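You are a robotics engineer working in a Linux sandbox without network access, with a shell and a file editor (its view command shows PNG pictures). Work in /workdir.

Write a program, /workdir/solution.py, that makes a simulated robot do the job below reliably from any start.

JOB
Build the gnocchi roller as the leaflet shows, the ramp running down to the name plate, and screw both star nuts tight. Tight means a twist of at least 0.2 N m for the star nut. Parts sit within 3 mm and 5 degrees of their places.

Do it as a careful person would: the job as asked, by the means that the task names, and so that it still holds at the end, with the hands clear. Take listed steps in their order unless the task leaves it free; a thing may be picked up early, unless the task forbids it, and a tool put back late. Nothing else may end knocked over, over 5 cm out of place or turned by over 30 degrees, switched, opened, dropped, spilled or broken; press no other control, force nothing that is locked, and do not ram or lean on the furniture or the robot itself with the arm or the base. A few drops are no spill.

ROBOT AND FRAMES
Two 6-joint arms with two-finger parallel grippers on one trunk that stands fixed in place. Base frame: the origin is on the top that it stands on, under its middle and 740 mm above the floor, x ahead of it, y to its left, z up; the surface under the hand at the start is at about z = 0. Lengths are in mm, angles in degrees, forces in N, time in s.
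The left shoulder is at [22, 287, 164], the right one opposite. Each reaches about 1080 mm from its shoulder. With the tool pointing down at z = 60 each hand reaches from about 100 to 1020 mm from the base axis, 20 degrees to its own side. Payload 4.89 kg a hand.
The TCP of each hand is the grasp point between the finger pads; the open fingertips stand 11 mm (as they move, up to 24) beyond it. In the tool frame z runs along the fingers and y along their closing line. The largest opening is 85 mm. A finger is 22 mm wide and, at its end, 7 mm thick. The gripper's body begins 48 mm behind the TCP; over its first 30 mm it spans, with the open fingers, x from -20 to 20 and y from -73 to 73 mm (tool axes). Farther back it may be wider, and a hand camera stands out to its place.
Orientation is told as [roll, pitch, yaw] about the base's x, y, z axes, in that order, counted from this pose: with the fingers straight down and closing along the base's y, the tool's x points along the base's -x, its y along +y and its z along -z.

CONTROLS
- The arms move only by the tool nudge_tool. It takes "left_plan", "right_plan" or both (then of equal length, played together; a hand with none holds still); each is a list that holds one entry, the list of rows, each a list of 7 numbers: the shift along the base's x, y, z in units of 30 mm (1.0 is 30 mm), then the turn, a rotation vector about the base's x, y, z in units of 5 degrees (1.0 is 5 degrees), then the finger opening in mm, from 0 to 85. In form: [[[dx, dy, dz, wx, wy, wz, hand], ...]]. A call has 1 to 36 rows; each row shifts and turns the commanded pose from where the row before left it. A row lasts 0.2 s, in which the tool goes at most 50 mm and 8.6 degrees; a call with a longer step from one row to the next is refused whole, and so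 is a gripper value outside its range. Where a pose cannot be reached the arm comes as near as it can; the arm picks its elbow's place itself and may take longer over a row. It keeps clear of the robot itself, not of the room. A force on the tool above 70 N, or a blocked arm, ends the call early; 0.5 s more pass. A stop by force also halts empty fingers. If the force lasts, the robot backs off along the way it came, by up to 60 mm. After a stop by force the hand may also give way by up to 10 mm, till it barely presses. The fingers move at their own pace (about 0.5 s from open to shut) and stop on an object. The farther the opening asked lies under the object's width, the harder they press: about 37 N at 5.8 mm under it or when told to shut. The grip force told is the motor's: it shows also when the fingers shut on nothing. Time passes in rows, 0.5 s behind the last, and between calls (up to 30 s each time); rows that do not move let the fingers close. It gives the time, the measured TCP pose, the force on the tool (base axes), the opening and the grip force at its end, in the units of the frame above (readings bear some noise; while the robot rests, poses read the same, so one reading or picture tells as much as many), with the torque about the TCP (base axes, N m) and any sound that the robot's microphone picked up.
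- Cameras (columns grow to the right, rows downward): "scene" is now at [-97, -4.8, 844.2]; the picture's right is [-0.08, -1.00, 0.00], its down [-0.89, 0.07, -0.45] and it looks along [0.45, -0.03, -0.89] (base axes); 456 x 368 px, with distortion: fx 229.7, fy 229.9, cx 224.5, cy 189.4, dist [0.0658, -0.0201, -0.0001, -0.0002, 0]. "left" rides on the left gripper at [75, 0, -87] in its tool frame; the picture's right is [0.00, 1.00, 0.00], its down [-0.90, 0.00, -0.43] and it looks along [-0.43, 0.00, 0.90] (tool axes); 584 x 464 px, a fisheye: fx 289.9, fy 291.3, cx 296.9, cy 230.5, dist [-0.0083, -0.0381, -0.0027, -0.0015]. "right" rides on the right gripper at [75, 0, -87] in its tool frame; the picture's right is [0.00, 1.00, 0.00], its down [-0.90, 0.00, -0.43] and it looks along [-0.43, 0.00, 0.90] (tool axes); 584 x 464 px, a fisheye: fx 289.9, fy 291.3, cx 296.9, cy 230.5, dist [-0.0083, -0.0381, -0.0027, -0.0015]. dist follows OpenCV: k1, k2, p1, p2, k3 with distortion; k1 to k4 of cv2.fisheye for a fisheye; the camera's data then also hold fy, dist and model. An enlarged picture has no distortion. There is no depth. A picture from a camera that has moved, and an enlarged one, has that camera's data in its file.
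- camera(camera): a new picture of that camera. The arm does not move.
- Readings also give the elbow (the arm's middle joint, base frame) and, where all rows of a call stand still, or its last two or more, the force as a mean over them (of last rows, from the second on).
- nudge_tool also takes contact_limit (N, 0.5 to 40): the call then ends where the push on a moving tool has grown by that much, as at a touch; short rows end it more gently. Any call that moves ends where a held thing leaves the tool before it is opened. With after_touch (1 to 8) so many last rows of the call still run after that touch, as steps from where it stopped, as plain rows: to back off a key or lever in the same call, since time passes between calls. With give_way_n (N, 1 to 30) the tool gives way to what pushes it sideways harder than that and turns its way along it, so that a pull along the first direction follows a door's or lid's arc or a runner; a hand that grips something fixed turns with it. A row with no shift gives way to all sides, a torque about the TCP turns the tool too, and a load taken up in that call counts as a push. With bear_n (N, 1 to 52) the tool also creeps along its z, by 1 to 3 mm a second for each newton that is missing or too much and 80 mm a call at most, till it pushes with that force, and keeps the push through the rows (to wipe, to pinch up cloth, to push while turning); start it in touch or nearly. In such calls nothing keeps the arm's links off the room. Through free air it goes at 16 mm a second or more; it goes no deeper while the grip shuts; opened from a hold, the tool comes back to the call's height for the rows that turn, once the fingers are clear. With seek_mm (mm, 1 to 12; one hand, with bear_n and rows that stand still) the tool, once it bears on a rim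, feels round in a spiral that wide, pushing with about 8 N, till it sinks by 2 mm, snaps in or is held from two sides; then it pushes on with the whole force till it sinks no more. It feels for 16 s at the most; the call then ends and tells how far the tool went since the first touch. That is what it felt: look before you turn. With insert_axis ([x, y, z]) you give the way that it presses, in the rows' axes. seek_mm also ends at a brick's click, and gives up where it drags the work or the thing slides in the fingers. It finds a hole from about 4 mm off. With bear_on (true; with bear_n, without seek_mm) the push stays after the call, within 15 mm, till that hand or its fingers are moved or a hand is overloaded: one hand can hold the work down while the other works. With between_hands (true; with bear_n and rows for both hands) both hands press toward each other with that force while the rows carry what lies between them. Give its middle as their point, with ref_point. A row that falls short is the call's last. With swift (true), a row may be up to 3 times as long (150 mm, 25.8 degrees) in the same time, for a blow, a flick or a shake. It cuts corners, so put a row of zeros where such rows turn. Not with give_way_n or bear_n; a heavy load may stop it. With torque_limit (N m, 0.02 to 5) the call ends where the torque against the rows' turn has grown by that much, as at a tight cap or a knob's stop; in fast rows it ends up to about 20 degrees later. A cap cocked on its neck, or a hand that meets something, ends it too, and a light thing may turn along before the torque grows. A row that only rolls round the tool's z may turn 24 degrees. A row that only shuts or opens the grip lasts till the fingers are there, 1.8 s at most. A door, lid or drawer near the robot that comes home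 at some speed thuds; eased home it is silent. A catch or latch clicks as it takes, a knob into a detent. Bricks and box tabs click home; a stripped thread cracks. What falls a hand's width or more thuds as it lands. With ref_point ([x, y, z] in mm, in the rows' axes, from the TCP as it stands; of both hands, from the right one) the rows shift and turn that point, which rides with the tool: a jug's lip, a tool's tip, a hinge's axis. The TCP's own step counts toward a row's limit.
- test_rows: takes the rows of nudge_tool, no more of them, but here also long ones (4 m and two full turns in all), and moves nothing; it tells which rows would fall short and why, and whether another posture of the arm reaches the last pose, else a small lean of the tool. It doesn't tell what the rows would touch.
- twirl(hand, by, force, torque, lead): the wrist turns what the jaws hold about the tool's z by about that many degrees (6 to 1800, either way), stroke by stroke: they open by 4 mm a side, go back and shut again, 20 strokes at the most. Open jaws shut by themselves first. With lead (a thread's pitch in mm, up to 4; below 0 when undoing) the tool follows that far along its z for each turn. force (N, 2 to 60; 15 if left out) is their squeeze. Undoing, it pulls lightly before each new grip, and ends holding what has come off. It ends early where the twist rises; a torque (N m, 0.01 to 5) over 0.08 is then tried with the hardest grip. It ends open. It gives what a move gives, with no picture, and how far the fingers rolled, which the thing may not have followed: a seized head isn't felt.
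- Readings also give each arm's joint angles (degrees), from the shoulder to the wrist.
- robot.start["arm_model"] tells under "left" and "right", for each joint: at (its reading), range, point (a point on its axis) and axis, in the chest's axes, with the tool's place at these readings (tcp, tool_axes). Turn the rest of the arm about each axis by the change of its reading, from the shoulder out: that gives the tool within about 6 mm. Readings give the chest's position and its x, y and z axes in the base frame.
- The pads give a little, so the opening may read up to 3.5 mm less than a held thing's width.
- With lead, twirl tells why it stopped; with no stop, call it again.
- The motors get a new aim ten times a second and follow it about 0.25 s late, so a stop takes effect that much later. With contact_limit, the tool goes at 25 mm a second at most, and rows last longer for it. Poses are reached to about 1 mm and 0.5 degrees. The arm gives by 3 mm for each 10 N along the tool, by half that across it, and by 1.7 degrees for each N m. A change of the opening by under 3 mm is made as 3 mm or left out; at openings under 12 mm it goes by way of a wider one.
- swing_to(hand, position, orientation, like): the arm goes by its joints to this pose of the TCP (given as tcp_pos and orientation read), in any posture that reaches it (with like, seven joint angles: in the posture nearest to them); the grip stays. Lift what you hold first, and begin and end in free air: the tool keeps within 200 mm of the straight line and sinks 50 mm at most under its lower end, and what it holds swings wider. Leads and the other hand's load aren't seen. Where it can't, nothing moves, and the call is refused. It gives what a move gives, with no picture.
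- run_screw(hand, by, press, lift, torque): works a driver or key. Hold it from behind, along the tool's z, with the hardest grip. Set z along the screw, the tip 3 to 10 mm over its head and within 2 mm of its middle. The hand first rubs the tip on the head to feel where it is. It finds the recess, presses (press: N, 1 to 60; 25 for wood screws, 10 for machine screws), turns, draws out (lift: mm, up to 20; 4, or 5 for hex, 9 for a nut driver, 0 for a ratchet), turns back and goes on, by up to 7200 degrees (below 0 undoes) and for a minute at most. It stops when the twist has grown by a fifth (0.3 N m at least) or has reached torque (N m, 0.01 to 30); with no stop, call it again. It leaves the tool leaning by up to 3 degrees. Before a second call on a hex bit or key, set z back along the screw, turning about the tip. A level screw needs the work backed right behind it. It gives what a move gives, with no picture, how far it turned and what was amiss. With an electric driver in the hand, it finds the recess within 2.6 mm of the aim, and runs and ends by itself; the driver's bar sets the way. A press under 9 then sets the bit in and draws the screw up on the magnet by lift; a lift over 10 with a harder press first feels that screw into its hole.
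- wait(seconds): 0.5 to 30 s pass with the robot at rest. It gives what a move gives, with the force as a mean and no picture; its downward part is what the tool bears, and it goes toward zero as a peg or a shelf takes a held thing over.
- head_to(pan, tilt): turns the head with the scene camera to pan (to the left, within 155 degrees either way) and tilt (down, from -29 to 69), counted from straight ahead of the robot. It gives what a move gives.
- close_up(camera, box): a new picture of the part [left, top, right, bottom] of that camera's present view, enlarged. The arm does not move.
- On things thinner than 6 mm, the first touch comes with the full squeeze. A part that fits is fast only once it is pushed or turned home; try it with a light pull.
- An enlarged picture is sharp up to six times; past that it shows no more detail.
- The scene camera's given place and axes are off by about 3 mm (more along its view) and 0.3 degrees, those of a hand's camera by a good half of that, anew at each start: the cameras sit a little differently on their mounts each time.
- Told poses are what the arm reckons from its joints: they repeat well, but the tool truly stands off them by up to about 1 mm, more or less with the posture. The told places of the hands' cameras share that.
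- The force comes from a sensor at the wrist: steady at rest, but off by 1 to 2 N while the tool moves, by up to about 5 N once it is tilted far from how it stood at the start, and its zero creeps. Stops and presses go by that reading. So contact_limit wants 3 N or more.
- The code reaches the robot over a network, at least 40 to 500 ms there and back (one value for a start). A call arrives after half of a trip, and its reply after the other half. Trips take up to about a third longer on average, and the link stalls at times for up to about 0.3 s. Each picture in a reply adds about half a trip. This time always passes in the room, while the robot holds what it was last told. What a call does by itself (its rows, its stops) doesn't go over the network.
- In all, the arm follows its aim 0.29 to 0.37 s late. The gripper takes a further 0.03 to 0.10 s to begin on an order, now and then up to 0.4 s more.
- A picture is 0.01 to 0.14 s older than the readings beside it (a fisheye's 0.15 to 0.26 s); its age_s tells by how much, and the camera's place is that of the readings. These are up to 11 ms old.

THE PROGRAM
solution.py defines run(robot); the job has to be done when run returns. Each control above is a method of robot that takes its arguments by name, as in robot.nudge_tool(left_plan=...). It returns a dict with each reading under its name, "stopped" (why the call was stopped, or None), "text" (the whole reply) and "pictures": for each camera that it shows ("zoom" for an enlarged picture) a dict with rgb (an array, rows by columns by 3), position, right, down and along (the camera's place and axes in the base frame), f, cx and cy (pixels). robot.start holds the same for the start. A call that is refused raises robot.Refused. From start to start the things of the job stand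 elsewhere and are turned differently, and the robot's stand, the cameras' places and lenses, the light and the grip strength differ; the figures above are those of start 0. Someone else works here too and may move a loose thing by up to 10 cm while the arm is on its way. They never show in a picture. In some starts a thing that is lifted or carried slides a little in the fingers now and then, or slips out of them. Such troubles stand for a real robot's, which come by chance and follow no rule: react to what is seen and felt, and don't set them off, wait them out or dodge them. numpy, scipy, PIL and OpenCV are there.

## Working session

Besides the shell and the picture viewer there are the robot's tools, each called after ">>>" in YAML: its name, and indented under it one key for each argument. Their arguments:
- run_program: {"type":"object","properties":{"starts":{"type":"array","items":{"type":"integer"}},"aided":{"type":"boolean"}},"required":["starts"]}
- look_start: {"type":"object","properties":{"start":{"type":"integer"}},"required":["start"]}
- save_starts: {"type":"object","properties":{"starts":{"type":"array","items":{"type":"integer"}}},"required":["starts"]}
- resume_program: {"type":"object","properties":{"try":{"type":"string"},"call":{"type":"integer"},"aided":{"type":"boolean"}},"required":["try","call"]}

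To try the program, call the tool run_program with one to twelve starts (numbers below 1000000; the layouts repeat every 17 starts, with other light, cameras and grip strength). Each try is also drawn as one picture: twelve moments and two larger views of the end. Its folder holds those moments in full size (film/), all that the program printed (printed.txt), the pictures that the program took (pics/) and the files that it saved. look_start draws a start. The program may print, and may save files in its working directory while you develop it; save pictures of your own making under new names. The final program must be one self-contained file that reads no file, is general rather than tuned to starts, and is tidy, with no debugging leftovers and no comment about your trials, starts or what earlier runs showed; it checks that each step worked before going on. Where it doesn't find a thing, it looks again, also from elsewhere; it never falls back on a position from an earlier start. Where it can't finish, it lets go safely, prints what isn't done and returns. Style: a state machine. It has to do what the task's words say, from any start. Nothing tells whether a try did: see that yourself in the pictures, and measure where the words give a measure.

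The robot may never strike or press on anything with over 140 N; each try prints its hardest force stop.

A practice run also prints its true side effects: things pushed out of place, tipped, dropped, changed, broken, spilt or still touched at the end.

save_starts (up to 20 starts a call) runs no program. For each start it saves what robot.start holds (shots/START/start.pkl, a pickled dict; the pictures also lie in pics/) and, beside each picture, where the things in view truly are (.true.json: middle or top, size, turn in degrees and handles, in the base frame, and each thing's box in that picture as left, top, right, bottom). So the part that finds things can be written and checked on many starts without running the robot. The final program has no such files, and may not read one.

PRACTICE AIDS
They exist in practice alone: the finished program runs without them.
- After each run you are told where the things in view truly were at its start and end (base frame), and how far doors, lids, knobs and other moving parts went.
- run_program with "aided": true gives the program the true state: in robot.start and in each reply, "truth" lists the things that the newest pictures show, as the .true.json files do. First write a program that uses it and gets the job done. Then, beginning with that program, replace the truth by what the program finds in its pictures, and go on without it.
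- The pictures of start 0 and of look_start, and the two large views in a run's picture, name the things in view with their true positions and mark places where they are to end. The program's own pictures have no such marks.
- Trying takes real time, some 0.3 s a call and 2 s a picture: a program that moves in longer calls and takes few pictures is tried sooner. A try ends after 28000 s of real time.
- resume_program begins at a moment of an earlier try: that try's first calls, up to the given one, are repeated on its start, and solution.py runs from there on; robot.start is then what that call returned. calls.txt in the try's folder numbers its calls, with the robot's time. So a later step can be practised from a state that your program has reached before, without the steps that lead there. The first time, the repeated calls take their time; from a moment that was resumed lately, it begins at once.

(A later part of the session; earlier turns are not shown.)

```bash
cd /workdir; cat src/d_view.py src/e_hand.py
```

```text
# ---------------------------------------------------------------- pictures

# Mean and spread of each paint's tint (against the table's) and brightness, as View.tint gives them.
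PAINTS = {
    "table": ((0.0, 0.0, -0.35), (0.025, 0.04, 0.45)),
    "board": ((-0.045, -0.005, -0.1), (0.025, 0.04, 0.4)),
    "cream": ((-0.11, -0.12, 0.0), (0.04, 0.07, 0.45)),
    "paper": ((-0.19, -0.29, -0.05), (0.035, 0.05, 0.4)),
    "wood": ((0.16, 0.17, -0.5), (0.05, 0.09, 0.5)),
    "brown": ((0.22, -0.01, -1.05), (0.08, 0.11, 0.4)),
    "teal": ((-0.7, -0.26, -0.8), (0.17, 0.07, 0.6)),
    "black": ((-0.17, -0.27, -1.25), (0.07, 0.12, 0.42)),
    "red": ((0.8, -0.12, -0.8), (0.2, 0.1, 0.4)),
}
EDGE_BINS = 8
TABLE_MIDDLE, TABLE_REACH = np.array([380.0, 0.0, 0.0]), 620.0


def camera_pose(picture):
    pose = shift(*picture["position"])
    pose[:3, :3] = Rotation.from_matrix(np.c_[picture["right"], picture["down"], picture["along"]]).as_matrix()
    return pose


class Camera:
    """A camera's lens, how it truly sits against its told place, and the tint that the table has in it."""

    def __init__(self, robot, name):
        self.robot, self.name = robot, name
        self.lens = robot.start["pictures"][name]
        self.correction = np.eye(4)
        self.table_tint = np.array([0.18, 0.33])

    def pixels(self, pose, points):
        """Where points lie in the plain, distorted picture taken from a pose."""
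        local, k = apply(inv(pose), points), self.lens["dist"]
        flat = np.hypot(local[:, 0], local[:, 1]) + 1e-9
        if self.lens["model"] == "fisheye":
            off_axis = np.arctan2(flat, local[:, 2])
        else:
            off_axis = np.minimum(flat / np.maximum(local[:, 2], 1), 1.6)
        radius = off_axis * (1 + k[0] * off_axis ** 2 + k[1] * off_axis ** 4)
        return local[:, :2] * (radius / flat * self.lens["f"])[:, None] + [self.lens["cx"], self.lens["cy"]]

    def zoom(self, boxes):
        limits = np.tile(self.lens["rgb"].shape[1::-1], 2)
        boxes = np.clip(np.round(boxes), 0, limits).astype(int).tolist()
        return View([self.robot.close_up(camera=self.name, box=box)["pictures"]["zoom"] for box in boxes], self)

    def balance(self, view):
        """Takes the commonest tint near the expected one for the table's."""
        points = TABLE_MIDDLE + lattice(200, 350, 8)
        tints = view.pick(view.tint, view.project(points[view.shows(points)]))[:, :2]
        for width in (3, 2, 1, 1, 1) * (len(tints) > 100):
            weights = np.exp(-np.square((tints - self.table_tint) / [0.04, 0.06] / width).sum(1))
            self.table_tint = np.average(tints, axis=0, weights=weights + 1e-9)


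class View:
    """Enlarged pictures from one place of a camera, joined, with the robot's own body masked out."""

    def __init__(self, pictures, camera):
        self.camera, self.told = camera, camera_pose(pictures[0])
        self.correct(camera.correction)
        self.focal = max(picture["f"] for picture in pictures)
        spans = np.array([[(np.array(corner) - [p["cx"], p["cy"]]) / p["f"] * self.focal
                           for corner in ((0, 0), p["rgb"].shape[1::-1])] for p in pictures])
        self.centre = -spans[:, 0].min(0)
        self.size = np.round(spans[:, 1].max(0) + self.centre).astype(int)
        self.rgb = np.zeros((self.size[1], self.size[0], 3), np.uint8)
        self.open = np.zeros(self.rgb.shape[:2], np.uint8)
        for picture, span in zip(pictures, spans):
            scale = self.focal / picture["f"]
            warp = np.c_[scale * np.eye(2), span[0] + self.centre]
            piece = cv2.warpAffine(picture["rgb"], warp, self.size, borderMode=cv2.BORDER_REPLICATE)
            covered = cv2.warpAffine(np.ones(picture["rgb"].shape[:2], np.uint8), warp, self.size) > 0
            shared = covered & (self.open > 0)
            if shared.sum() > 500:
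                piece = cv2.convertScaleAbs(piece, alpha=self.rgb[shared].mean() / piece[shared].mean())
            self.rgb[covered], self.open[covered] = piece[covered], 1
        self.open = cv2.erode(self.open, np.ones((7, 7)), borderValue=0)
        self.tone = cv2.GaussianBlur(np.sqrt(self.rgb.astype(np.float32) + 4), (0, 0), 0.9)
        self.edge_cache = {}

    def correct(self, correction):
        self.pose = self.told @ correction
        self.eye = self.pose[:3, 3]

    def local(self, points):
        return (points - self.eye) @ self.pose[:3, :3]

    def project(self, points):
        local = self.local(points)
        return local[..., :2] / np.maximum(local[..., 2:], 1) * self.focal + self.centre

    def pick(self, image, pixels):
        """The image's values at these pixels, those of its border where they lie outside."""
        column = (pixels[..., 0] + 0.5).astype(np.int32).clip(0, self.size[0] - 1)
        row = (pixels[..., 1] + 0.5).astype(np.int32).clip(0, self.size[1] - 1)
        return image[row, column]

    def shows(self, points):
        return self.pick(self.open, self.project(points)) > 0

    def mask(self, corner_sets, margin):
        """Masks out convex bodies, each given by its corners."""
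        for corners in corner_sets:
            depth = self.local(corners)[:, 2]
            if depth.min() > 5:
                outline = cv2.convexHull(self.project(corners).clip(-2e4, 2e4).astype(np.int32))
                cv2.fillConvexPoly(self.open, outline, 0)
                cv2.polylines(self.open, [outline], True, 0, int(2 * margin * self.focal / depth.mean()) + 3)

    def without(self, corner_sets):
        """This view with more bodies masked out."""
        other = copy.copy(self)
        other.open, other.paints = self.open.copy(), self.paints
        other.mask(corner_sets, 0.5)
        return other

    def tint(self):
        """Red against green and green against blue, as logarithms, and the brightness likewise."""
        light = 2 * np.log(cv2.GaussianBlur(self.tone, (0, 0), 0.8))
        brightness = light.mean(2)
        brightness -= np.percentile(brightness[self.open > 0], 80) if self.open.any() else 0
        return np.dstack([light[..., 0] - light[..., 1], light[..., 1] - light[..., 2], brightness])

    def paints(self):
        """For each paint, how likely each pixel shows it."""
        tint = self.tint - np.float32([*self.camera.table_tint, 0])
        odds = {name: (1 + np.square((tint - np.float32(mean)) / np.float32(spread)) @ np.float32([1 / 6] * 3)) ** -4.5
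                / np.float32(np.prod(spread)) for name, (mean, spread) in PAINTS.items()}
        total = sum(odds.values()) + 0.3
        paints = {name: value / total for name, value in odds.items()}
        paints["cream"] = paints["cream"] + paints["paper"] * (self.rgb[..., :2].min(2) > 225)
        return paints

    def edge_maps(self, spread):
        """For each direction, how clear an edge lies within so many pixels of each pixel."""
        if not self.edge_cache:
            dx, dy = (cv2.Sobel(self.tone, cv2.CV_32F, *order, scale=1 / 8) for order in ((1, 0), (0, 1)))
            a, b = (dx * dx - dy * dy).sum(2), 2 * (dx * dy).sum(2)
            strength = np.sqrt(np.hypot(a, b))
            clear = np.clip((strength - 0.04 - 2 * np.median(strength)) / 0.25, 0, 1)
            self.edge_cache[0] = np.array([clear * np.clip((a * np.cos(angle) + b * np.sin(angle)) / (
                strength ** 2 + 1e-9) * 4 - 2.4, 0, 1) * 255 for angle in np.float32(
                    np.arange(EDGE_BINS) * 2 * np.pi / EDGE_BINS)], np.uint8)
        if spread not in self.edge_cache:
            size = (2 * spread + 1,) * 2
            self.edge_cache[spread] = np.array([cv2.blur(cv2.dilate(layer, np.ones(size)), size)
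                                                for layer in self.edge_cache[0]])
        return self.edge_cache[spread]


# ---------------------------------------------------------------- fitting a model to a picture

@dataclass
class Sighting:
    """A fitted pose: what share of the model is in view, and what shares of the edges and of the colours
    in view the picture bears out."""
    pose: np.ndarray
    seen: float
    edges: float
    colour: float

    @property
    def match(self):
        return 0.7 * self.edges + 0.3 * self.colour

    @property
    def merit(self):
        return self.match * min(1.0, 0.6 + self.seen)


def unhidden(points, view, others):
    return view.shows(points) & ~others.hides(points + 1.5 * unit(view.eye - points), view.eye, 0.3)


def edges_in_view(shape, pose, view, others):
    shown = shape.edges_seen(apply(inv(pose), view.eye))
    return shown[unhidden(apply(pose, shape.edge_points[shown]), view, others)]


def match_edges(shape, shown, pose, view, reach):
    """For model edge points: the way across the edge, how far the picture's edge lies that way (within
    reach), how clear it is, the length that each point stands for, and the size of a pixel there."""
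    points = apply(pose, shape.edge_points[shown])
    sight = points - view.eye
    across = np.cross(unit(sight), shape.edge_ways[shown] @ pose[:3, :3].T)
    lengths = shape.edge_lengths[shown] * np.linalg.norm(across, axis=1)
    across = unit(across)
    pixels = view.project(points)
    tangents = unit(view.project(points + 0.1 * np.cross(across, unit(sight))) - pixels)
    normals = np.c_[-tangents[:, 1], tangents[:, 0]]
    gain = np.einsum("ij,ij->i", view.project(points + 0.1 * across) - pixels, normals) / 0.1
    normals *= np.sign(gain)[:, None]
    pixel = 1 / np.maximum(np.abs(gain), 1e-3)
    span = max(reach / np.median(pixel), 2.0)
    steps = np.arange(-np.ceil(span) - 1, np.ceil(span) + 1.5)
    grid = (pixels[:, None] + steps[:, None] * normals[:, None]).astype(np.float32)
    profile = sum(cv2.remap(view.tone, grid + np.float32(k * tangents[:, None]), None, cv2.INTER_LINEAR,
                            borderMode=cv2.BORDER_REPLICATE) for k in (-3, -1.5, 0, 1.5, 3)) / 5
    slope = np.linalg.norm(np.diff(profile, axis=1), axis=2)
    steps = steps[:-1] + 0.5
    peaks = (slope[:, 1:-1] >= slope[:, :-2]) & (slope[:, 1:-1] > slope[:, 2:])
    merit = peaks * np.sqrt(np.clip(slope[:, 1:-1] - 0.06, 0, 0.6)) * np.exp(-(steps[1:-1] / span) ** 2)
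    best, rows = merit.argmax(1) + 1, np.arange(len(points))
    before, peak, after = slope[rows, best - 1], slope[rows, best], slope[rows, best + 1]
    offsets = steps[best] + 0.5 * (before - after) / np.minimum(before - 2 * peak + after, -1e-6)
    clear = (merit.max(1) > 0) * np.clip((peak - 0.08) / 0.2, 0, 1)
    return points, across, np.clip(offsets, -span - 1, span + 1) * pixel, clear, lengths, pixel


def edge_equations(shape, shown, pose, view, reach, frame):
    """Normal equations for a small motion of the shape, taken in the given frame."""
    points, across, offsets, clear, lengths, pixel = match_edges(shape, shown, pose, view, reach)
    ways = across @ frame[:3, :3]
    rows = np.c_[ways, np.radians(np.cross(apply(inv(frame), points), ways))]
    spread = 0.3 * reach + 0.3 * pixel
    weights = clear * lengths / 4 / (spread ** 2 + pixel ** 2 / 4) / (1 + (offsets / spread) ** 2) ** 1.5
    return rows.T @ (rows * weights[:, None]), rows.T @ (weights * offsets)


def fit(shape, pose, view, others, slack, axes=np.eye(4), reaches=(5, 3, 2, 1.2, 0.8, 0.6)):
    """Moves a pose till the shape's edges lie on those in the picture. Slack tells how unsure the pose is,
    as shifts along and turns about the given axes, through the shape's middle."""
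    frame = shift(*apply(pose, shape.middle) - axes[:3, 3]) @ axes
    stiffness = 1 / np.square(slack)
    start, moved, shown, shown_at = pose, np.zeros(6), None, None
    for reach in np.repeat(reaches, 2):
        if shown is None or np.abs(moved - shown_at).max() > 2:
            shown, shown_at = edges_in_view(shape, pose, view, others), moved
        if len(shown) < 8:
            break
        matrix, vector = edge_equations(shape, shown, pose, view, reach, frame @ shift(*moved[:3]))
        step = np.linalg.solve(matrix + np.diag(stiffness), vector - stiffness * moved)
        moved = untwist(shift(*moved[:3] + step[:3]) @ turn(step[3:]) @ turn(moved[3:]))
        pose = frame @ twist(moved) @ inv(frame) @ start
    return judge(shape, pose, view, others)


def calibrate(sightings, shape, pose, others, camera_slack, slack):
    """Finds how a camera truly sits, together with the pose of a thing, from pairs of a view and the
    pose that the thing seems to have in it."""
    stiffness, moved = 20 / np.square(np.r_[camera_slack, slack]), np.zeros(12)
    for _ in range(3):
        matrix, vector = np.diag(stiffness), -stiffness * moved
        for view, seeming in sightings:
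            shown = edges_in_view(shape, seeming, view, others)
            weights, pulls = edge_equations(shape, shown, seeming, view, 0.8, view.pose)
            link = inv(view.told @ twist(moved[:6])) @ pose @ twist(moved[6:])
            carried = np.array([untwist(link @ twist(axis / 100) @ inv(link)) * 100 for axis in np.eye(6)])
            chain, error = np.c_[-np.eye(6), carried.T], untwist(inv(view.pose) @ seeming @ inv(link))
            matrix, vector = matrix + chain.T @ weights @ chain, vector + chain.T @ (pulls + weights @ error)
        moved = moved + np.linalg.solve(matrix, vector)
    return twist(moved[:6]), pose @ twist(moved[6:])


def judge(shape, pose, view, others):
    """How well the picture bears out a pose."""
    eye = apply(inv(pose), view.eye)
    facing = shape.edges_seen(eye)
    shown = facing[unhidden(apply(pose, shape.edge_points[facing]), view, others)]
    if len(shown) < 8:
        return Sighting(pose, 0.0, 0.0, 0.0)
    _, _, offsets, clear, lengths, pixel = match_edges(shape, shown, pose, view, 0.8)
    edges = np.average(clear * np.exp(-(offsets / (0.45 + 0.7 * pixel)) ** 2), weights=lengths + 1e-6)
    skin = shape.skin_seen(eye)
    skin = skin[(shape.skin_colours[skin] != "steel") & unhidden(apply(pose, shape.skin_points[skin]), view, others)]
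    colours = paint_at(view, shape.skin_colours[skin], view.project(apply(pose, shape.skin_points[skin])))
    return Sighting(pose, len(shown) / len(facing), edges, colours.mean() if len(skin) else 0.0)


def paint_at(view, colours, pixels):
    """How well these pixels (..., point, 2) show the colours that the points should have."""
    values = np.zeros(pixels.shape[:-1], np.float32)
    for colour in set(colours):
        values[..., colours == colour] = view.pick(view.paints[colour], pixels[..., colours == colour, :])
    return values


def some(indices, count):
    return indices[(np.arange(min(count, len(indices))) * 0.6180339 % 1 * len(indices)).astype(int)]


def rate_shifts(shape, pose, shifts, view, others, step):
    """A rough merit for each shift of a pose; step is the distance between neighbouring shifts."""
    middle = shift(*np.median(shifts, axis=0)) @ pose
    eye = apply(inv(middle), view.eye)
    edges = some(edges_in_view(shape, middle, view, others), 90)
    skin = shape.skin_seen(eye)
    skin = some(skin[shape.skin_colours[skin] != "steel"], 60)
    skin = skin[unhidden(apply(middle, shape.skin_points[skin]), view, others)]
    if len(edges) < 12 or len(skin) < 6:
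        return np.zeros(len(shifts))
    points = apply(middle, shape.edge_points[edges])
    ways = view.project(points + shape.edge_ways[edges] @ pose[:3, :3].T) - view.project(points)
    bins = np.round((np.arctan2(ways[:, 1], ways[:, 0]) / np.pi + 0.5) * EDGE_BINS).astype(int) % EDGE_BINS
    maps = view.edge_maps(int(np.clip(0.5 * step * view.focal / np.linalg.norm(eye - shape.middle), 1, 8)))
    pixels = view.project(apply(pose, shape.edge_points[edges]) + shifts[:, None]).round().astype(np.int32)
    clear = maps[bins, pixels[..., 1].clip(0, view.size[1] - 1), pixels[..., 0].clip(0, view.size[0] - 1)]
    pixels = view.project(apply(pose, shape.skin_points[skin]) + shifts[:, None])
    colours = paint_at(view, shape.skin_colours[skin], pixels)
    return 0.6 / 255 * np.average(clear, axis=1, weights=np.hypot(*ways.T)) + 0.4 * colours.mean(1)


# ---------------------------------------------------------------- moving and looking

ROW_STEP, ROW_ANGLE = 35.0, 7.0
PARKS = {"left": shift(330, 270, 620) @ DOWNWARD, "right": shift(330, -270, 620) @ DOWNWARD}


class Setback(Exception):
    """Something did not go as meant."""


def rows_through(poses, opening):
    return [[*map(float, np.r_[(b[:3, 3] - a[:3, 3]) / 30, rotvec(b @ inv(a)) / 5]), float(opening)]
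            for a, b in zip(poses, poses[1:])]


class Hand:
    """One arm with its gripper and its camera."""

    def __init__(self, body, name):
        self.body, self.name, self.opening = body, name, WIDEST
        start = body.robot.start
        self.arm = Arm(start["arm_model"][name], np.array(start["chest position"]))
        self.read(start)
        self.camera = Camera(body.robot, name)
        self.mount = inv(self.pose) @ camera_pose(self.camera.lens)

    def read(self, reply):
        self.pose = shift(*reply[self.name + "_tcp_pos"])
        self.pose[:3, :3] = Rotation.from_euler("xyz", reply[self.name + "_orientation"], degrees=True).as_matrix()
        self.pose = self.pose @ DOWNWARD
        self.gap = reply[self.name + "_finger_gap"]

    @property
    def shape(self):
        return gripper_shape(int(np.clip(round(self.gap), 0, WIDEST)))

    def sweep(self, stops, step=ROW_STEP, step_angle=ROW_ANGLE):
        return np.array([pose for a, b in zip(stops, stops[1:]) for pose in self.arm.sweep(a, b, step, step_angle)[1:]])

    def follow(self, poses, **options):
        """Takes the tool through these poses, one to a row, and lets it come to rest.
        Returns why it stopped early, or None."""
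        for first in range(0, len(poses), 32):
            piece = [*straight(self.pose, poses[first], 45, 8), *poses[first + 1:first + 32]]
            rows = rows_through(piece + piece[-1:] * 2, self.opening)
            stopped = self.body.call("nudge_tool", **{self.name + "_plan": [rows]}, **options)["stopped"]
            distance, angle = between(self.pose, piece[-1])
            if stopped or distance > 8 or angle > 3:
                return stopped or "the arm fell short"
        return None

    def move(self, target, step=ROW_STEP, **options):
        """A straight move that has to arrive."""
        stopped = self.follow(straight(self.pose, target, step, ROW_ANGLE)[1:], **options)
        if stopped:
            raise Setback(stopped)

    def feel(self, target, force, step=2.5):
        """A slow straight move that ends at a touch. Returns why it stopped early, or None."""
        return self.follow(straight(self.pose, target, step, ROW_ANGLE)[1:], contact_limit=force)

    def travel(self, stops):
        """A move through free air, by way of these poses."""
        stopped = self.follow(self.sweep([self.pose, *stops]))
        if stopped:
            raise Setback(stopped)

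    def reaches(self, stops):
        """Whether the robot itself says that the hand can go by way of these poses."""
        rows = rows_through([self.pose, *self.sweep([self.pose, *stops], 200, 45)], 60)
        try:
            reply = self.body.robot.test_rows(**{self.name + "_plan": [rows]})
        except self.body.robot.Refused:
            return False
        return "short" not in reply["text"]

    def grip(self, opening):
        self.opening = float(np.clip(opening, 0, WIDEST))
        self.follow([self.pose])

    def settle(self, target, within):
        """Closes in on a pose till the measured pose agrees with it."""
        for _ in range(4):
            if max(between(self.pose, target)) > within:
                self.move(target, step=10)

    def look(self, points, margin=10.0, tiles=1):
        """An enlarged view of the region of these points, made of tiles x tiles pictures."""
        eye = self.pose @ self.mount
        pixels, lens = self.camera.pixels(eye, points), self.camera.lens
        scale = lens["f"] / np.linalg.norm(points - eye[:3, 3], axis=1).mean()
        half = np.clip(np.ptp(pixels, axis=0).max() / 2 + margin * scale, 50, 170)
        centre = np.array([lens["cx"], lens["cy"]])
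        middle = ((pixels.min(0) + pixels.max(0)) / 2).clip(centre - 215 + half, centre + 215 - half)
        size = min(half, 1.15 * half / tiles)
        middles = middle + list(itertools.product(np.linspace(size - half, half - size, tiles), repeat=2))
        view = self.camera.zoom(np.c_[middles - size, middles + size])
        view.mask([apply(self.pose, solid.corners) for solid in self.shape.in_view.solids], 1.5)
        return view


class Body:
    """The robot: its two hands and its head."""

    def __init__(self, robot):
        self.robot = robot
        self.hands = [Hand(self, name) for name in HANDS]
        self.camera = Camera(robot, "scene")
        self.eye = None

    def call(self, control, **arguments):
        reply = getattr(self.robot, control)(**arguments)
        for hand in self.hands:
            hand.read(reply)
        return reply

    def face_table(self):
        self.call("head_to", pan=0, tilt=62)
        self.eye = camera_pose(self.robot.camera(camera="scene")["pictures"]["scene"])

    def survey(self):
        """The head's view of the table."""
        tile = level(rectangle(158, 200), 0)
        tiles = [self.camera.pixels(self.eye, tile + [x, y, 0]) for x in (370, 85, 655) for y in (0, -370, 370)]
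        view = self.camera.zoom([np.r_[corners.min(0), corners.max(0)] for corners in tiles])
        ball = unit(list(itertools.product((-1, 0, 1), repeat=3)))
        for hand in self.hands:
            view.mask([apply(hand.pose, solid.corners) for solid in hand.shape.in_view.solids], 8)
            view.mask([np.r_[a + radius * ball, b + radius * ball]
                       for a, b, radius in hand.arm.posture(hand.pose[None])[2]], 10)
        view.mask([solid.corners for solid in MAST.shape.hulls.solids], 8)
        return view
```

```bash
cd /workdir; cat src/f_kinds.py src/g_world.py
```

```text
# ---------------------------------------------------------------- how things lie, are held and are set in

Grasp = collections.namedtuple("Grasp", "pose point width cost final")


def grasps(point, closing, approach, width, depth, leans, cost=0.0, final=True):
    """Tool poses that pinch a point along `closing`, with the fingertips `depth` beyond it. The tool comes
    along `approach`, leant about the closing line. Only final grasps are used to set the part in."""
    found = []
    for lean, side in itertools.product(leans, (1, -1)):
        pose = np.eye(4)
        pose[:3, 1] = side * unit(closing)
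        pose[:3, 2] = apply(turn(unit(closing) * lean), unit(approach))
        pose[:3, 0] = np.cross(pose[:3, 1], pose[:3, 2])
        pose[:3, 3] = point + pose[:3, 2] * (depth - fingertip(width))
        found.append(Grasp(pose, np.array(point, float), width, cost, final))
    return found


def leans(most, step=15):
    return range(-most, most + 1, step)


def both_ways(*angles):
    return [sign * angle for angle in angles for sign in (1, -1)]


def round_grasps(point, width, depth, angles, step=6, **options):
    """Grasps from all sides of an upright round piece."""
    return [grasp for angle in range(0, 180, step) for grasp in grasps(
        point, rot_z(angle)[:3, 0], -UP, width, depth, angles, **options)]


def barrel_grasps(x, most):
    return [grasp._replace(cost=abs(lean) / 15) for angle in range(0, 360, 10) for lean in leans(most, 18)
            for grasp in grasps((x, 0, 0), rot_x(angle)[:3, 1], rot_x(angle)[:3, 2], 35.4, 8, [lean])]


@dataclass(eq=False)
class Kind:
    """A sort of thing."""
    name: str
    shape: Shape
    colour: str
    rests: tuple = ([np.eye(4)],)       # the ways it can lie, in ranks from the commonest on
    stands: tuple = (np.eye(4),)        # the ways to put it down from which it can be set in
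    lays: tuple = ()                    # ways to put it down that lead toward those
    likenesses: tuple = (np.eye(4),)    # the turns that leave it looking the same
    grasps: tuple = ()
    entry: float = 0.0                  # how far it is lowered into its place
    sink: float = 0.0                   # how far its pegs go into holes when it is upright
    axis: np.ndarray = None             # the axis that it may turn about in its place
    seats: tuple = ()                   # a board's holders for parts

    def __post_init__(self):
        self.key = self.shape.skin_points[self.shape.skin_colours == self.colour].mean(0)
        self.spread = 6 + 0.3 * self.shape.radius

    def rests_to(self, rank):
        return list(itertools.chain(*self.rests[:rank]))

    def tumbles(self):
        """Tilts of all sorts, as a part may have after a fall."""
        spacing = np.clip(1000 / self.shape.radius, 14, 20)
        ups = []
        for tilt in np.arange(spacing, 180, spacing):
            for bearing in np.linspace(0, 360, int(360 * np.sin(np.radians(tilt)) / spacing) + 1, endpoint=False):
                up = (rot_z(bearing) @ rot_x(tilt))[:3, 2]
                if not ups or max(np.max(ups @ like[:3, :3] @ up) for like in self.likenesses) < np.cos(
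                        np.radians(0.7 * spacing)):
                    ups.append(up)
        return [aligning(up, UP) for up in ups]

    def apart(self, a, b):
        """How far two poses are apart, as the largest shift of a corner."""
        corners = self.shape.corners
        return min(np.linalg.norm(apply(a @ like, corners) - apply(b, corners), axis=1).max()
                   for like in self.likenesses)

    def nearest(self, pose, other):
        """Of the poses that look like this one, the nearest to another."""
        return pose @ max(self.likenesses, key=lambda like: np.sum((pose @ like)[:3, :3] * other[:3, :3]))

    def offset(self, pose, place):
        """How a pose is off a place: sideways, upward, and by what angle."""
        error = inv(place) @ self.nearest(pose, place)
        angle = np.linalg.norm(rotvec(error))
        if self.axis is not None:
            angle = angle_between(error[:3, :3] @ self.axis, self.axis)
        return np.hypot(*error[:2, 3]), error[2, 3], angle


X, Y = np.eye(3)[:2]
HALF_TURNS = [np.eye(4), rot_z(180)]
BASE = Kind("base", base_shape(), "teal")
LEAFLET = Kind("leaflet", leaflet_shape(), "paper")
MAST = Kind("mast", mast_shape(), "black")
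RAMP = Kind("ramp", ramp_shape(), "wood", entry=12, sink=12,
            rests=[[np.eye(4), rot_y(27), rot_y(-27)], [rot_y(90), rot_y(-90)], [rot_x(163.4), rot_x(-90)]],
            stands=[rot_y(angle) for angle in both_ways(27, 45)], lays=[rot_x(-90)],
            grasps=grasps((0, 6, 15), X, -UP, 54, 6, leans(45))
            + grasps((0, 12, 19), X, -UP, 54, 4, leans(45), cost=1)
            + grasps((0, 6, 15), X, UP, 54, 6, leans(120), final=False)
            + grasps((17, 47, 18), UP, -X, 36, 3, leans(30), final=False)
            + grasps((-17, 47, 18), UP, X, 36, 3, leans(30), final=False))
FRAME = Kind("side frame", frame_shape(), "cream", likenesses=HALF_TURNS, entry=101,
             rests=[[np.eye(4)], [rot_y(90)], [rot_x(94.7), rot_x(180)]], lays=[rot_y(90), rot_x(94.7)],
             grasps=grasps((0, 0, 65), X, -UP, 16, 12, leans(45))
             + grasps((0, 0, 72), Y, -UP, 78.2, -2, both_ways(35, 45, 55), cost=3)
             + grasps((0, 0, 40), X, UP, 16, 8, leans(135), final=False))
PLAIN_ROLLER = Kind("plain roller", roller_shape(crank=False), "wood", entry=38, axis=X, grasps=barrel_grasps(0, 36),
                    likenesses=[half @ rot_x(angle) for half in HALF_TURNS for angle in range(0, 360, 10)])
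CRANK_DOWN = [rot_x(-78), rot_x(78)]
CRANK_ROLLER = Kind("crank roller", roller_shape(crank=True), "wood", entry=38, axis=X, grasps=barrel_grasps(12, 18),
                    rests=[CRANK_DOWN], stands=CRANK_DOWN)
HOPPER = Kind("hopper", hopper_shape(), "teal", likenesses=HALF_TURNS, entry=16,
              rests=[[np.eye(4)], [rot_x(108)], [rot_x(180)]], lays=[rot_x(108), rot_x(-108)],
              grasps=grasps((0, 0, 20), Y, -UP, 36.8, 9, leans(45))
              + grasps((0, 0, 24), X, -UP, 50.8, 4, leans(60), cost=2, final=False)
              + grasps((43, 0, 2.5), X, UP, 41.9, 4, leans(45), cost=2, final=False))
NUT = Kind("star nut", nut_shape(), "black", entry=11, axis=UP,
           likenesses=[rot_z(angle) for angle in range(0, 360, 60)],
           rests=[[np.eye(4)], [rot_x(angle) for angle in (79, 90, 104, 118)], [rot_x(180)]],
           lays=[rot_x(79) @ rot_z(angle) for angle in (0, 30)],
           grasps=round_grasps((0, 0, 35), 26.2, 3.5, [0], step=15)
           + round_grasps((0, 0, 35), 26.2, 3, both_ways(20, 35, 45, 53, 60), final=False)
           + round_grasps((0, 0, 13), 15, 2.5, both_ways(90, 105, 120, 135), final=False))
PUSHER = Kind("dough pusher", pusher_shape(), "brown", likenesses=HALF_TURNS, entry=29,
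              rests=[[np.eye(4)], [rot_x(77), rot_y(77), rot_x(109), rot_y(123)], [rot_x(180)]],
              lays=[rot_x(77), rot_x(-77), rot_y(77), rot_y(-77)],
              grasps=round_grasps((0, 0, 52), 24, 7, leans(60))
              + grasps((0, 0, 14), X, -UP, 42, 3, both_ways(90, 105, 120, 135), cost=1, final=False)
              + grasps((0, 0, 14), Y, -UP, 28, 3, both_ways(90, 105, 120, 135), cost=1, final=False))
PEGS = (-75, 70), (-5, 70)
FRAME_BOARD = Kind("side frame board", board_shape(PEGS), "board", likenesses=HALF_TURNS,
                   seats=[(RAMP, shift(70, 60, BOARD_TOP) @ rot_z(180))]
                   + [(FRAME, shift(*peg, BOARD_TOP)) for peg in PEGS])
ROLLER_BOARD = Kind("roller board", board_shape(), "board", likenesses=HALF_TURNS,
                    seats=[(CRANK_ROLLER, shift(5, -20, 34) @ rot_z(90) @ rot_x(-78)),
                           (PLAIN_ROLLER, shift(-70, 40, 34) @ rot_z(90))])

Step = collections.namedtuple("Step", "name kind place spins", defaults=[(0,)])

# The leaflet's steps, with each part's place on the base. The crank is on the right, seen from the name plate,
# and may stand at any of its spins.
STEPS = [
    Step("ramp", RAMP, shift(0, -20, BASE_TOP)),
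    Step("first side frame", FRAME, shift(-ROD_X, ROD_Y, BASE_TOP)),
    Step("second side frame", FRAME, shift(ROD_X, ROD_Y, BASE_TOP)),
    Step("plain roller", PLAIN_ROLLER, shift(0, ROD_Y + SLOT_Y, 85)),
    Step("crank roller", CRANK_ROLLER, shift(0, ROD_Y - SLOT_Y, 85), leans(70, 10)),
    Step("hopper", HOPPER, shift(0, ROD_Y, 105)),
    Step("first star nut", NUT, shift(-ROD_X, ROD_Y, 110)),
    Step("second star nut", NUT, shift(ROD_X, ROD_Y, 110)),
    Step("dough pusher", PUSHER, shift(0, ROD_Y, 110)),
]


# ---------------------------------------------------------------- what stands where

FOUND, SURE, PLAIN = 0.5, 0.66, 0.8
FINE = (2, 1.2, 0.8, 0.6)
UNSEEN = Sighting(None, 0.0, 0.0, 0.0)


class Thing:
    """Its pose is None while it is not known to lie anywhere. Clarity is how well the head last saw it."""

    def __init__(self, kind, pose=None):
        self.kind, self.shape, self.pose, self.clarity = kind, kind.shape, pose, 0.0
        self.handled = False

    @property
    def hulls(self):
        return self.shape.hulls.moved(self.pose)

    @property
    def corners(self):
        return apply(self.pose, self.shape.corners)

    @property
    def middle(self):
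        return apply(self.pose, self.shape.middle)

    def put(self, pose):
        self.pose = pose if self.pose is None else self.kind.nearest(pose, self.pose)


def merit(sighting):
    return sighting.merit


class Relief:
    """The heights of the broad tops that a thing can lie on."""

    cell = 2.0

    def __init__(self, hulls, floor=0.0):
        self.size = int(2 * TABLE_REACH / self.cell)
        self.heights = np.full((self.size, self.size), floor, np.float32)
        for corners in sorted((solid.corners for solid in hulls.solids), key=lambda c: c[:, 2].max()):
            if corners[:, 2].max() < 180:
                cv2.fillConvexPoly(self.heights, cv2.convexHull(self.cells(corners)), float(corners[:, 2].max()))
        self.heights = cv2.erode(self.heights, np.ones((5, 5)))

    def cells(self, points):
        cells = (points[..., :2] - TABLE_MIDDLE[:2] + TABLE_REACH) / self.cell + 0.5
        return cells.astype(np.int32).clip(0, self.size - 1)

    def under(self, points):
        cells = self.cells(points)
        return self.heights[cells[..., 1], cells[..., 0]]


class World:
    """The base carries the parts that are mounted; the list of parts holds the loose ones."""

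    def __init__(self):
        self.base, self.leaflet = Thing(BASE), Thing(LEAFLET)
        self.boards = [Thing(FRAME_BOARD), Thing(ROLLER_BOARD)]
        self.parts = [Thing(step.kind) for step in STEPS]
        self.mast = Thing(MAST, np.eye(4))

    def standing(self, *without):
        things = [self.base, self.leaflet, *self.boards, *self.parts, self.mast]
        return [thing for thing in things if thing.pose is not None and thing not in without]

    def loose(self, *without):
        return [part for part in self.standing(*without) if part in self.parts]

    def hulls(self, *without):
        return sum((thing.hulls for thing in self.standing(*without)), Hulls())

    def top(self, *without):
        """The height of the tallest thing but the leaflet."""
        things = self.standing(self.leaflet, self.mast, *without)
        return max([ROD_TOP] + [apply(thing.pose, thing.shape.points)[:, 2].max() for thing in things])

    def mount(self, part):
        self.parts.remove(part)
        self.base.shape = self.base.shape.carrying(part.shape, inv(self.base.pose) @ part.pose)

    def relief(self, thing):
        """What the thing may lie on; till the boards are found, a part is taken to lie on one."""
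        if thing not in self.parts:
            return Relief(Hulls())
        return Relief(self.hulls(thing, *self.loose()), BOARD_TOP * any(board.pose is None for board in self.boards))

    def likely_spots(self, thing, view, middle=TABLE_MIDDLE, reach=TABLE_REACH, count=4):
        """Places where the picture shows the thing's colour and no known thing accounts for it."""
        shape, colour = thing.shape, thing.kind.colour
        coloured = shape.skin_points[shape.skin_colours == colour]
        extent = np.sqrt(np.sort(coloured.var(0))[1:].mean())
        step = float(np.clip(extent / 5, 2.5, 8))
        points = middle * [1, 1, 0] + lattice(reach, reach, step)
        points[:, 2] = self.relief(thing).under(points) + np.abs(coloured[:, 2]).mean()
        view = view.without([part.corners for part in self.loose(thing)])
        paint = view.pick(view.paints[colour], view.project(points)) * view.shows(points)
        for other in self.standing(thing):
            showing = np.flatnonzero(paint > 0.1)
            behind = unit(points[showing] - view.eye) * 250 * (other.kind.colour in (colour, "paper"))
            paint[showing] *= ~other.hulls.hides(points[showing] + behind, view.eye, 3.0)
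        side = int(np.sqrt(len(points)))
        paint = cv2.GaussianBlur(paint.reshape(side, side), (0, 0), 0.8 * extent / step,
                                 borderType=cv2.BORDER_CONSTANT)
        spots = []
        while len(spots) < count and paint.max() > 0.1:
            row, column = np.unravel_index(paint.argmax(), paint.shape)
            spots.append(points[row * side + column])
            cv2.circle(paint, (int(column), int(row)), int(1.5 * extent / step + 2), 0, -1)
        return spots

    def search(self, thing, view, spots, rests):
        """The best sighting of a thing near any of these spots, lying in any of these ways."""
        kind, shape = thing.kind, thing.shape
        others, relief = self.hulls(thing), self.relief(thing)
        view = view.without([part.corners for part in self.loose(thing)])
        step = float(np.clip(shape.radius / 18, 2.5, 8))
        feet = np.r_[some(shape.corners, 40), some(shape.skin_points, 60)]
        candidates = []
        for spot, rest in itertools.product(spots, rests):
            upright = rest[2, 2] > 0.999
            period = 360 / sum(like[2, 2] > 0.999 for like in kind.likenesses) if upright else 360
            shifts = spot + lattice(kind.spread, kind.spread, step)
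            for yaw in np.arange(0, max(period, 60), np.clip(110 * step / shape.radius, 4, 15)):
                pose = rot_z(yaw) @ rest @ shift(*-kind.key)
                low = apply(pose, feet)
                shifts[:, 2] = (relief.under(low + shifts[:, None]) - low[:, 2]).max(1) - kind.sink * upright
                merits = rate_shifts(shape, pose, shifts, view, others, step)
                candidates.append((merits.max(), shift(*shifts[merits.argmax()]) @ pose, upright))
        tried, best = [], UNSEEN
        for _, pose, upright in sorted(candidates, key=lambda candidate: -candidate[0])[:120]:
            if len(tried) < 10 and all(kind.apart(pose, other) > 2.5 * step for other in tried):
                tried.append(pose)
                tilt = 0.5 if upright else 6.0
                sighting = fit(shape, pose, view, others, [6, 6, 4 if thing.handled else 1.5, tilt, tilt, 8],
                               reaches=(1.5 * step, step, 2, 1.2, 0.8))
                sunk = np.mean(others.distance(apply(sighting.pose, shape.skin_points)) < -4)
                if sighting.merit > best.merit and (sunk < 0.06 or thing not in self.parts):
                    best = sighting
        return best

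    def track(self, thing, view):
        """A sighting of a thing at its last place. Edges that run side by side are easily taken for each
        other, so a fit that leaves doubt is begun again from the likeliest shifts."""
        shape, others, pose, slack = thing.shape, self.hulls(thing), levelled(thing.pose), [4, 4, 0.5, 0.2, 0.2, 2]
        if thing in self.parts:
            tilt = 1.5 if thing.pose[2, 2] > 0.999 else 6.0
            pose, slack = thing.pose, [5, 5, 1.5, tilt, tilt, 5]
        best, shifts = fit(shape, pose, view, others, slack), lattice(12, 12, 1.5)
        for yaw in (0, 1.2, -1.2):
            if best.merit < PLAIN and best.seen > 0.05:
                turned = shift(*thing.middle) @ rot_z(yaw) @ shift(*-thing.middle) @ pose
                merits = rate_shifts(shape, turned, shifts, view, others, 1.5)
                for _ in range(2):
                    start = shifts[merits.argmax()]
                    merits[np.linalg.norm(shifts - start, axis=1) < 3.1] = 0
                    best = max(best, fit(shape, shift(*start) @ turned, view, others, slack, reaches=FINE), key=merit)
        return best

    def locate(self, thing, view):
        """A sighting of a thing at or near its last place, however it lies."""
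        seen, spots = self.track(thing, view), [apply(thing.pose, thing.kind.key)]
        if seen.merit < (0.75 if thing in self.parts else FOUND):
            found = self.search(thing, view, spots, thing.kind.rests_to(3))
            seen = found if found.merit > seen.merit + 0.03 else seen
        return self.or_fallen(seen, thing, view, spots) if seen.merit < 0.75 else seen

    def or_fallen(self, seen, thing, view, spots):
        """This sighting, or a clearly better one of a part that has been handled and now lies askew."""
        found = self.search(thing, view, spots, thing.kind.tumbles) if thing.handled else UNSEEN
        return found if found.merit > max(0.6, seen.merit + 0.04) else seen

    def pick_out(self, thing, view, poses, slack):
        """The best sighting of a thing that should be close to one of these poses."""
        others = self.hulls(thing)
        poses = sorted(poses, key=lambda pose: -judge(thing.shape, pose, view, others).merit)
        return max((fit(thing.shape, pose, view, others, slack) for pose in poses[:3]), key=merit)

    def find(self, thing, view, ranks=2):
        """Searches at the thing's last place and round it, then on the boards, then all over the table."""
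        areas = [(board.pose[:3, 3], 200.0, 3) for board in self.boards if board.pose is not None]
        areas = areas * (thing in self.parts) + [(TABLE_MIDDLE, TABLE_REACH, 4)]
        best, rests = UNSEEN, thing.kind.rests_to(ranks)
        if thing.pose is not None:
            best = self.search(thing, view, [apply(thing.pose, thing.kind.key)], rests)
            areas.insert(0, (thing.pose[:3, 3], 140.0 + thing.kind.spread, 2))
        for area in areas:
            if best.merit < SURE:
                best = max(best, self.search(thing, view, self.likely_spots(thing, view, *area), rests), key=merit)
        if best.merit < SURE and thing.handled:
            return self.or_fallen(best, thing, view, self.likely_spots(thing, view, count=2))
        return best

    def find_board(self, board, view):
        """A board is looked for under the first part that it holds."""
        kind, seat = board.kind.seats[0]
        anchor = max([self.find(part, view, ranks=1) for part in self.parts if part.kind is kind] + [UNSEEN], key=merit)
        if anchor.merit > FOUND:
            board.pose = levelled(anchor.pose @ inv(seat))
            seen = self.locate(board, view)
            if seen.merit < 0.35:
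                seen = self.search(board, view, anchor.pose[:3, 3] + lattice(90, 90, 90), board.kind.rests[0])
            if seen.merit > 0.35:
                board.put(seen.pose)

    def find_landmarks(self, view):
        for thing in (self.leaflet, self.base):
            if thing.pose is None:
                self.note(thing, self.find(thing, view))

    def take_stock(self, view, ranks=2):
        """Finds what the view shows of all that has no known place."""
        self.find_landmarks(view)
        for board in self.boards:
            if board.pose is None:
                self.find_board(board, view)
        seats = [(kind, board.pose @ seat) for board in self.boards if board.pose is not None
                 for kind, seat in board.kind.seats]
        for part in sorted(self.parts, key=lambda part: -part.shape.radius):
            if part.pose is None:
                spots = [apply(seat, kind.key) for kind, seat in seats if kind is part.kind]
                seen = self.search(part, view, spots, part.kind.rests[0])
                self.note(part, seen if seen.merit > FOUND else self.find(part, view, ranks))

    def note(self, thing, seen):
        if seen.merit > FOUND:
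            thing.put(seen.pose)
            thing.clarity = seen.merit

    def review(self, view):
        """Checks all things against the head's view, and searches for those that have moved."""
        doubtful = []
        for thing in self.standing(self.mast):
            seen = self.track(thing, view)
            if seen.merit < max(0.35, 0.8 * thing.clarity):
                doubtful.append((thing, seen))
            elif np.linalg.norm((apply(seen.pose, thing.shape.corners) - thing.corners)[:, :2], axis=1).max() > 8:
                self.note(thing, seen)
            else:
                thing.clarity = seen.merit
        for thing, seen in doubtful:
            found = self.find(thing, view, ranks=3)
            if found.merit > max(FOUND, seen.merit + 0.1):
                self.note(thing, found)
            elif seen.merit > 0.4 or seen.seen < 0.25:
                thing.clarity = seen.merit
            elif thing not in (self.leaflet, *self.boards):
                thing.pose = None
        self.take_stock(view, ranks=3 if doubtful else 2)
```

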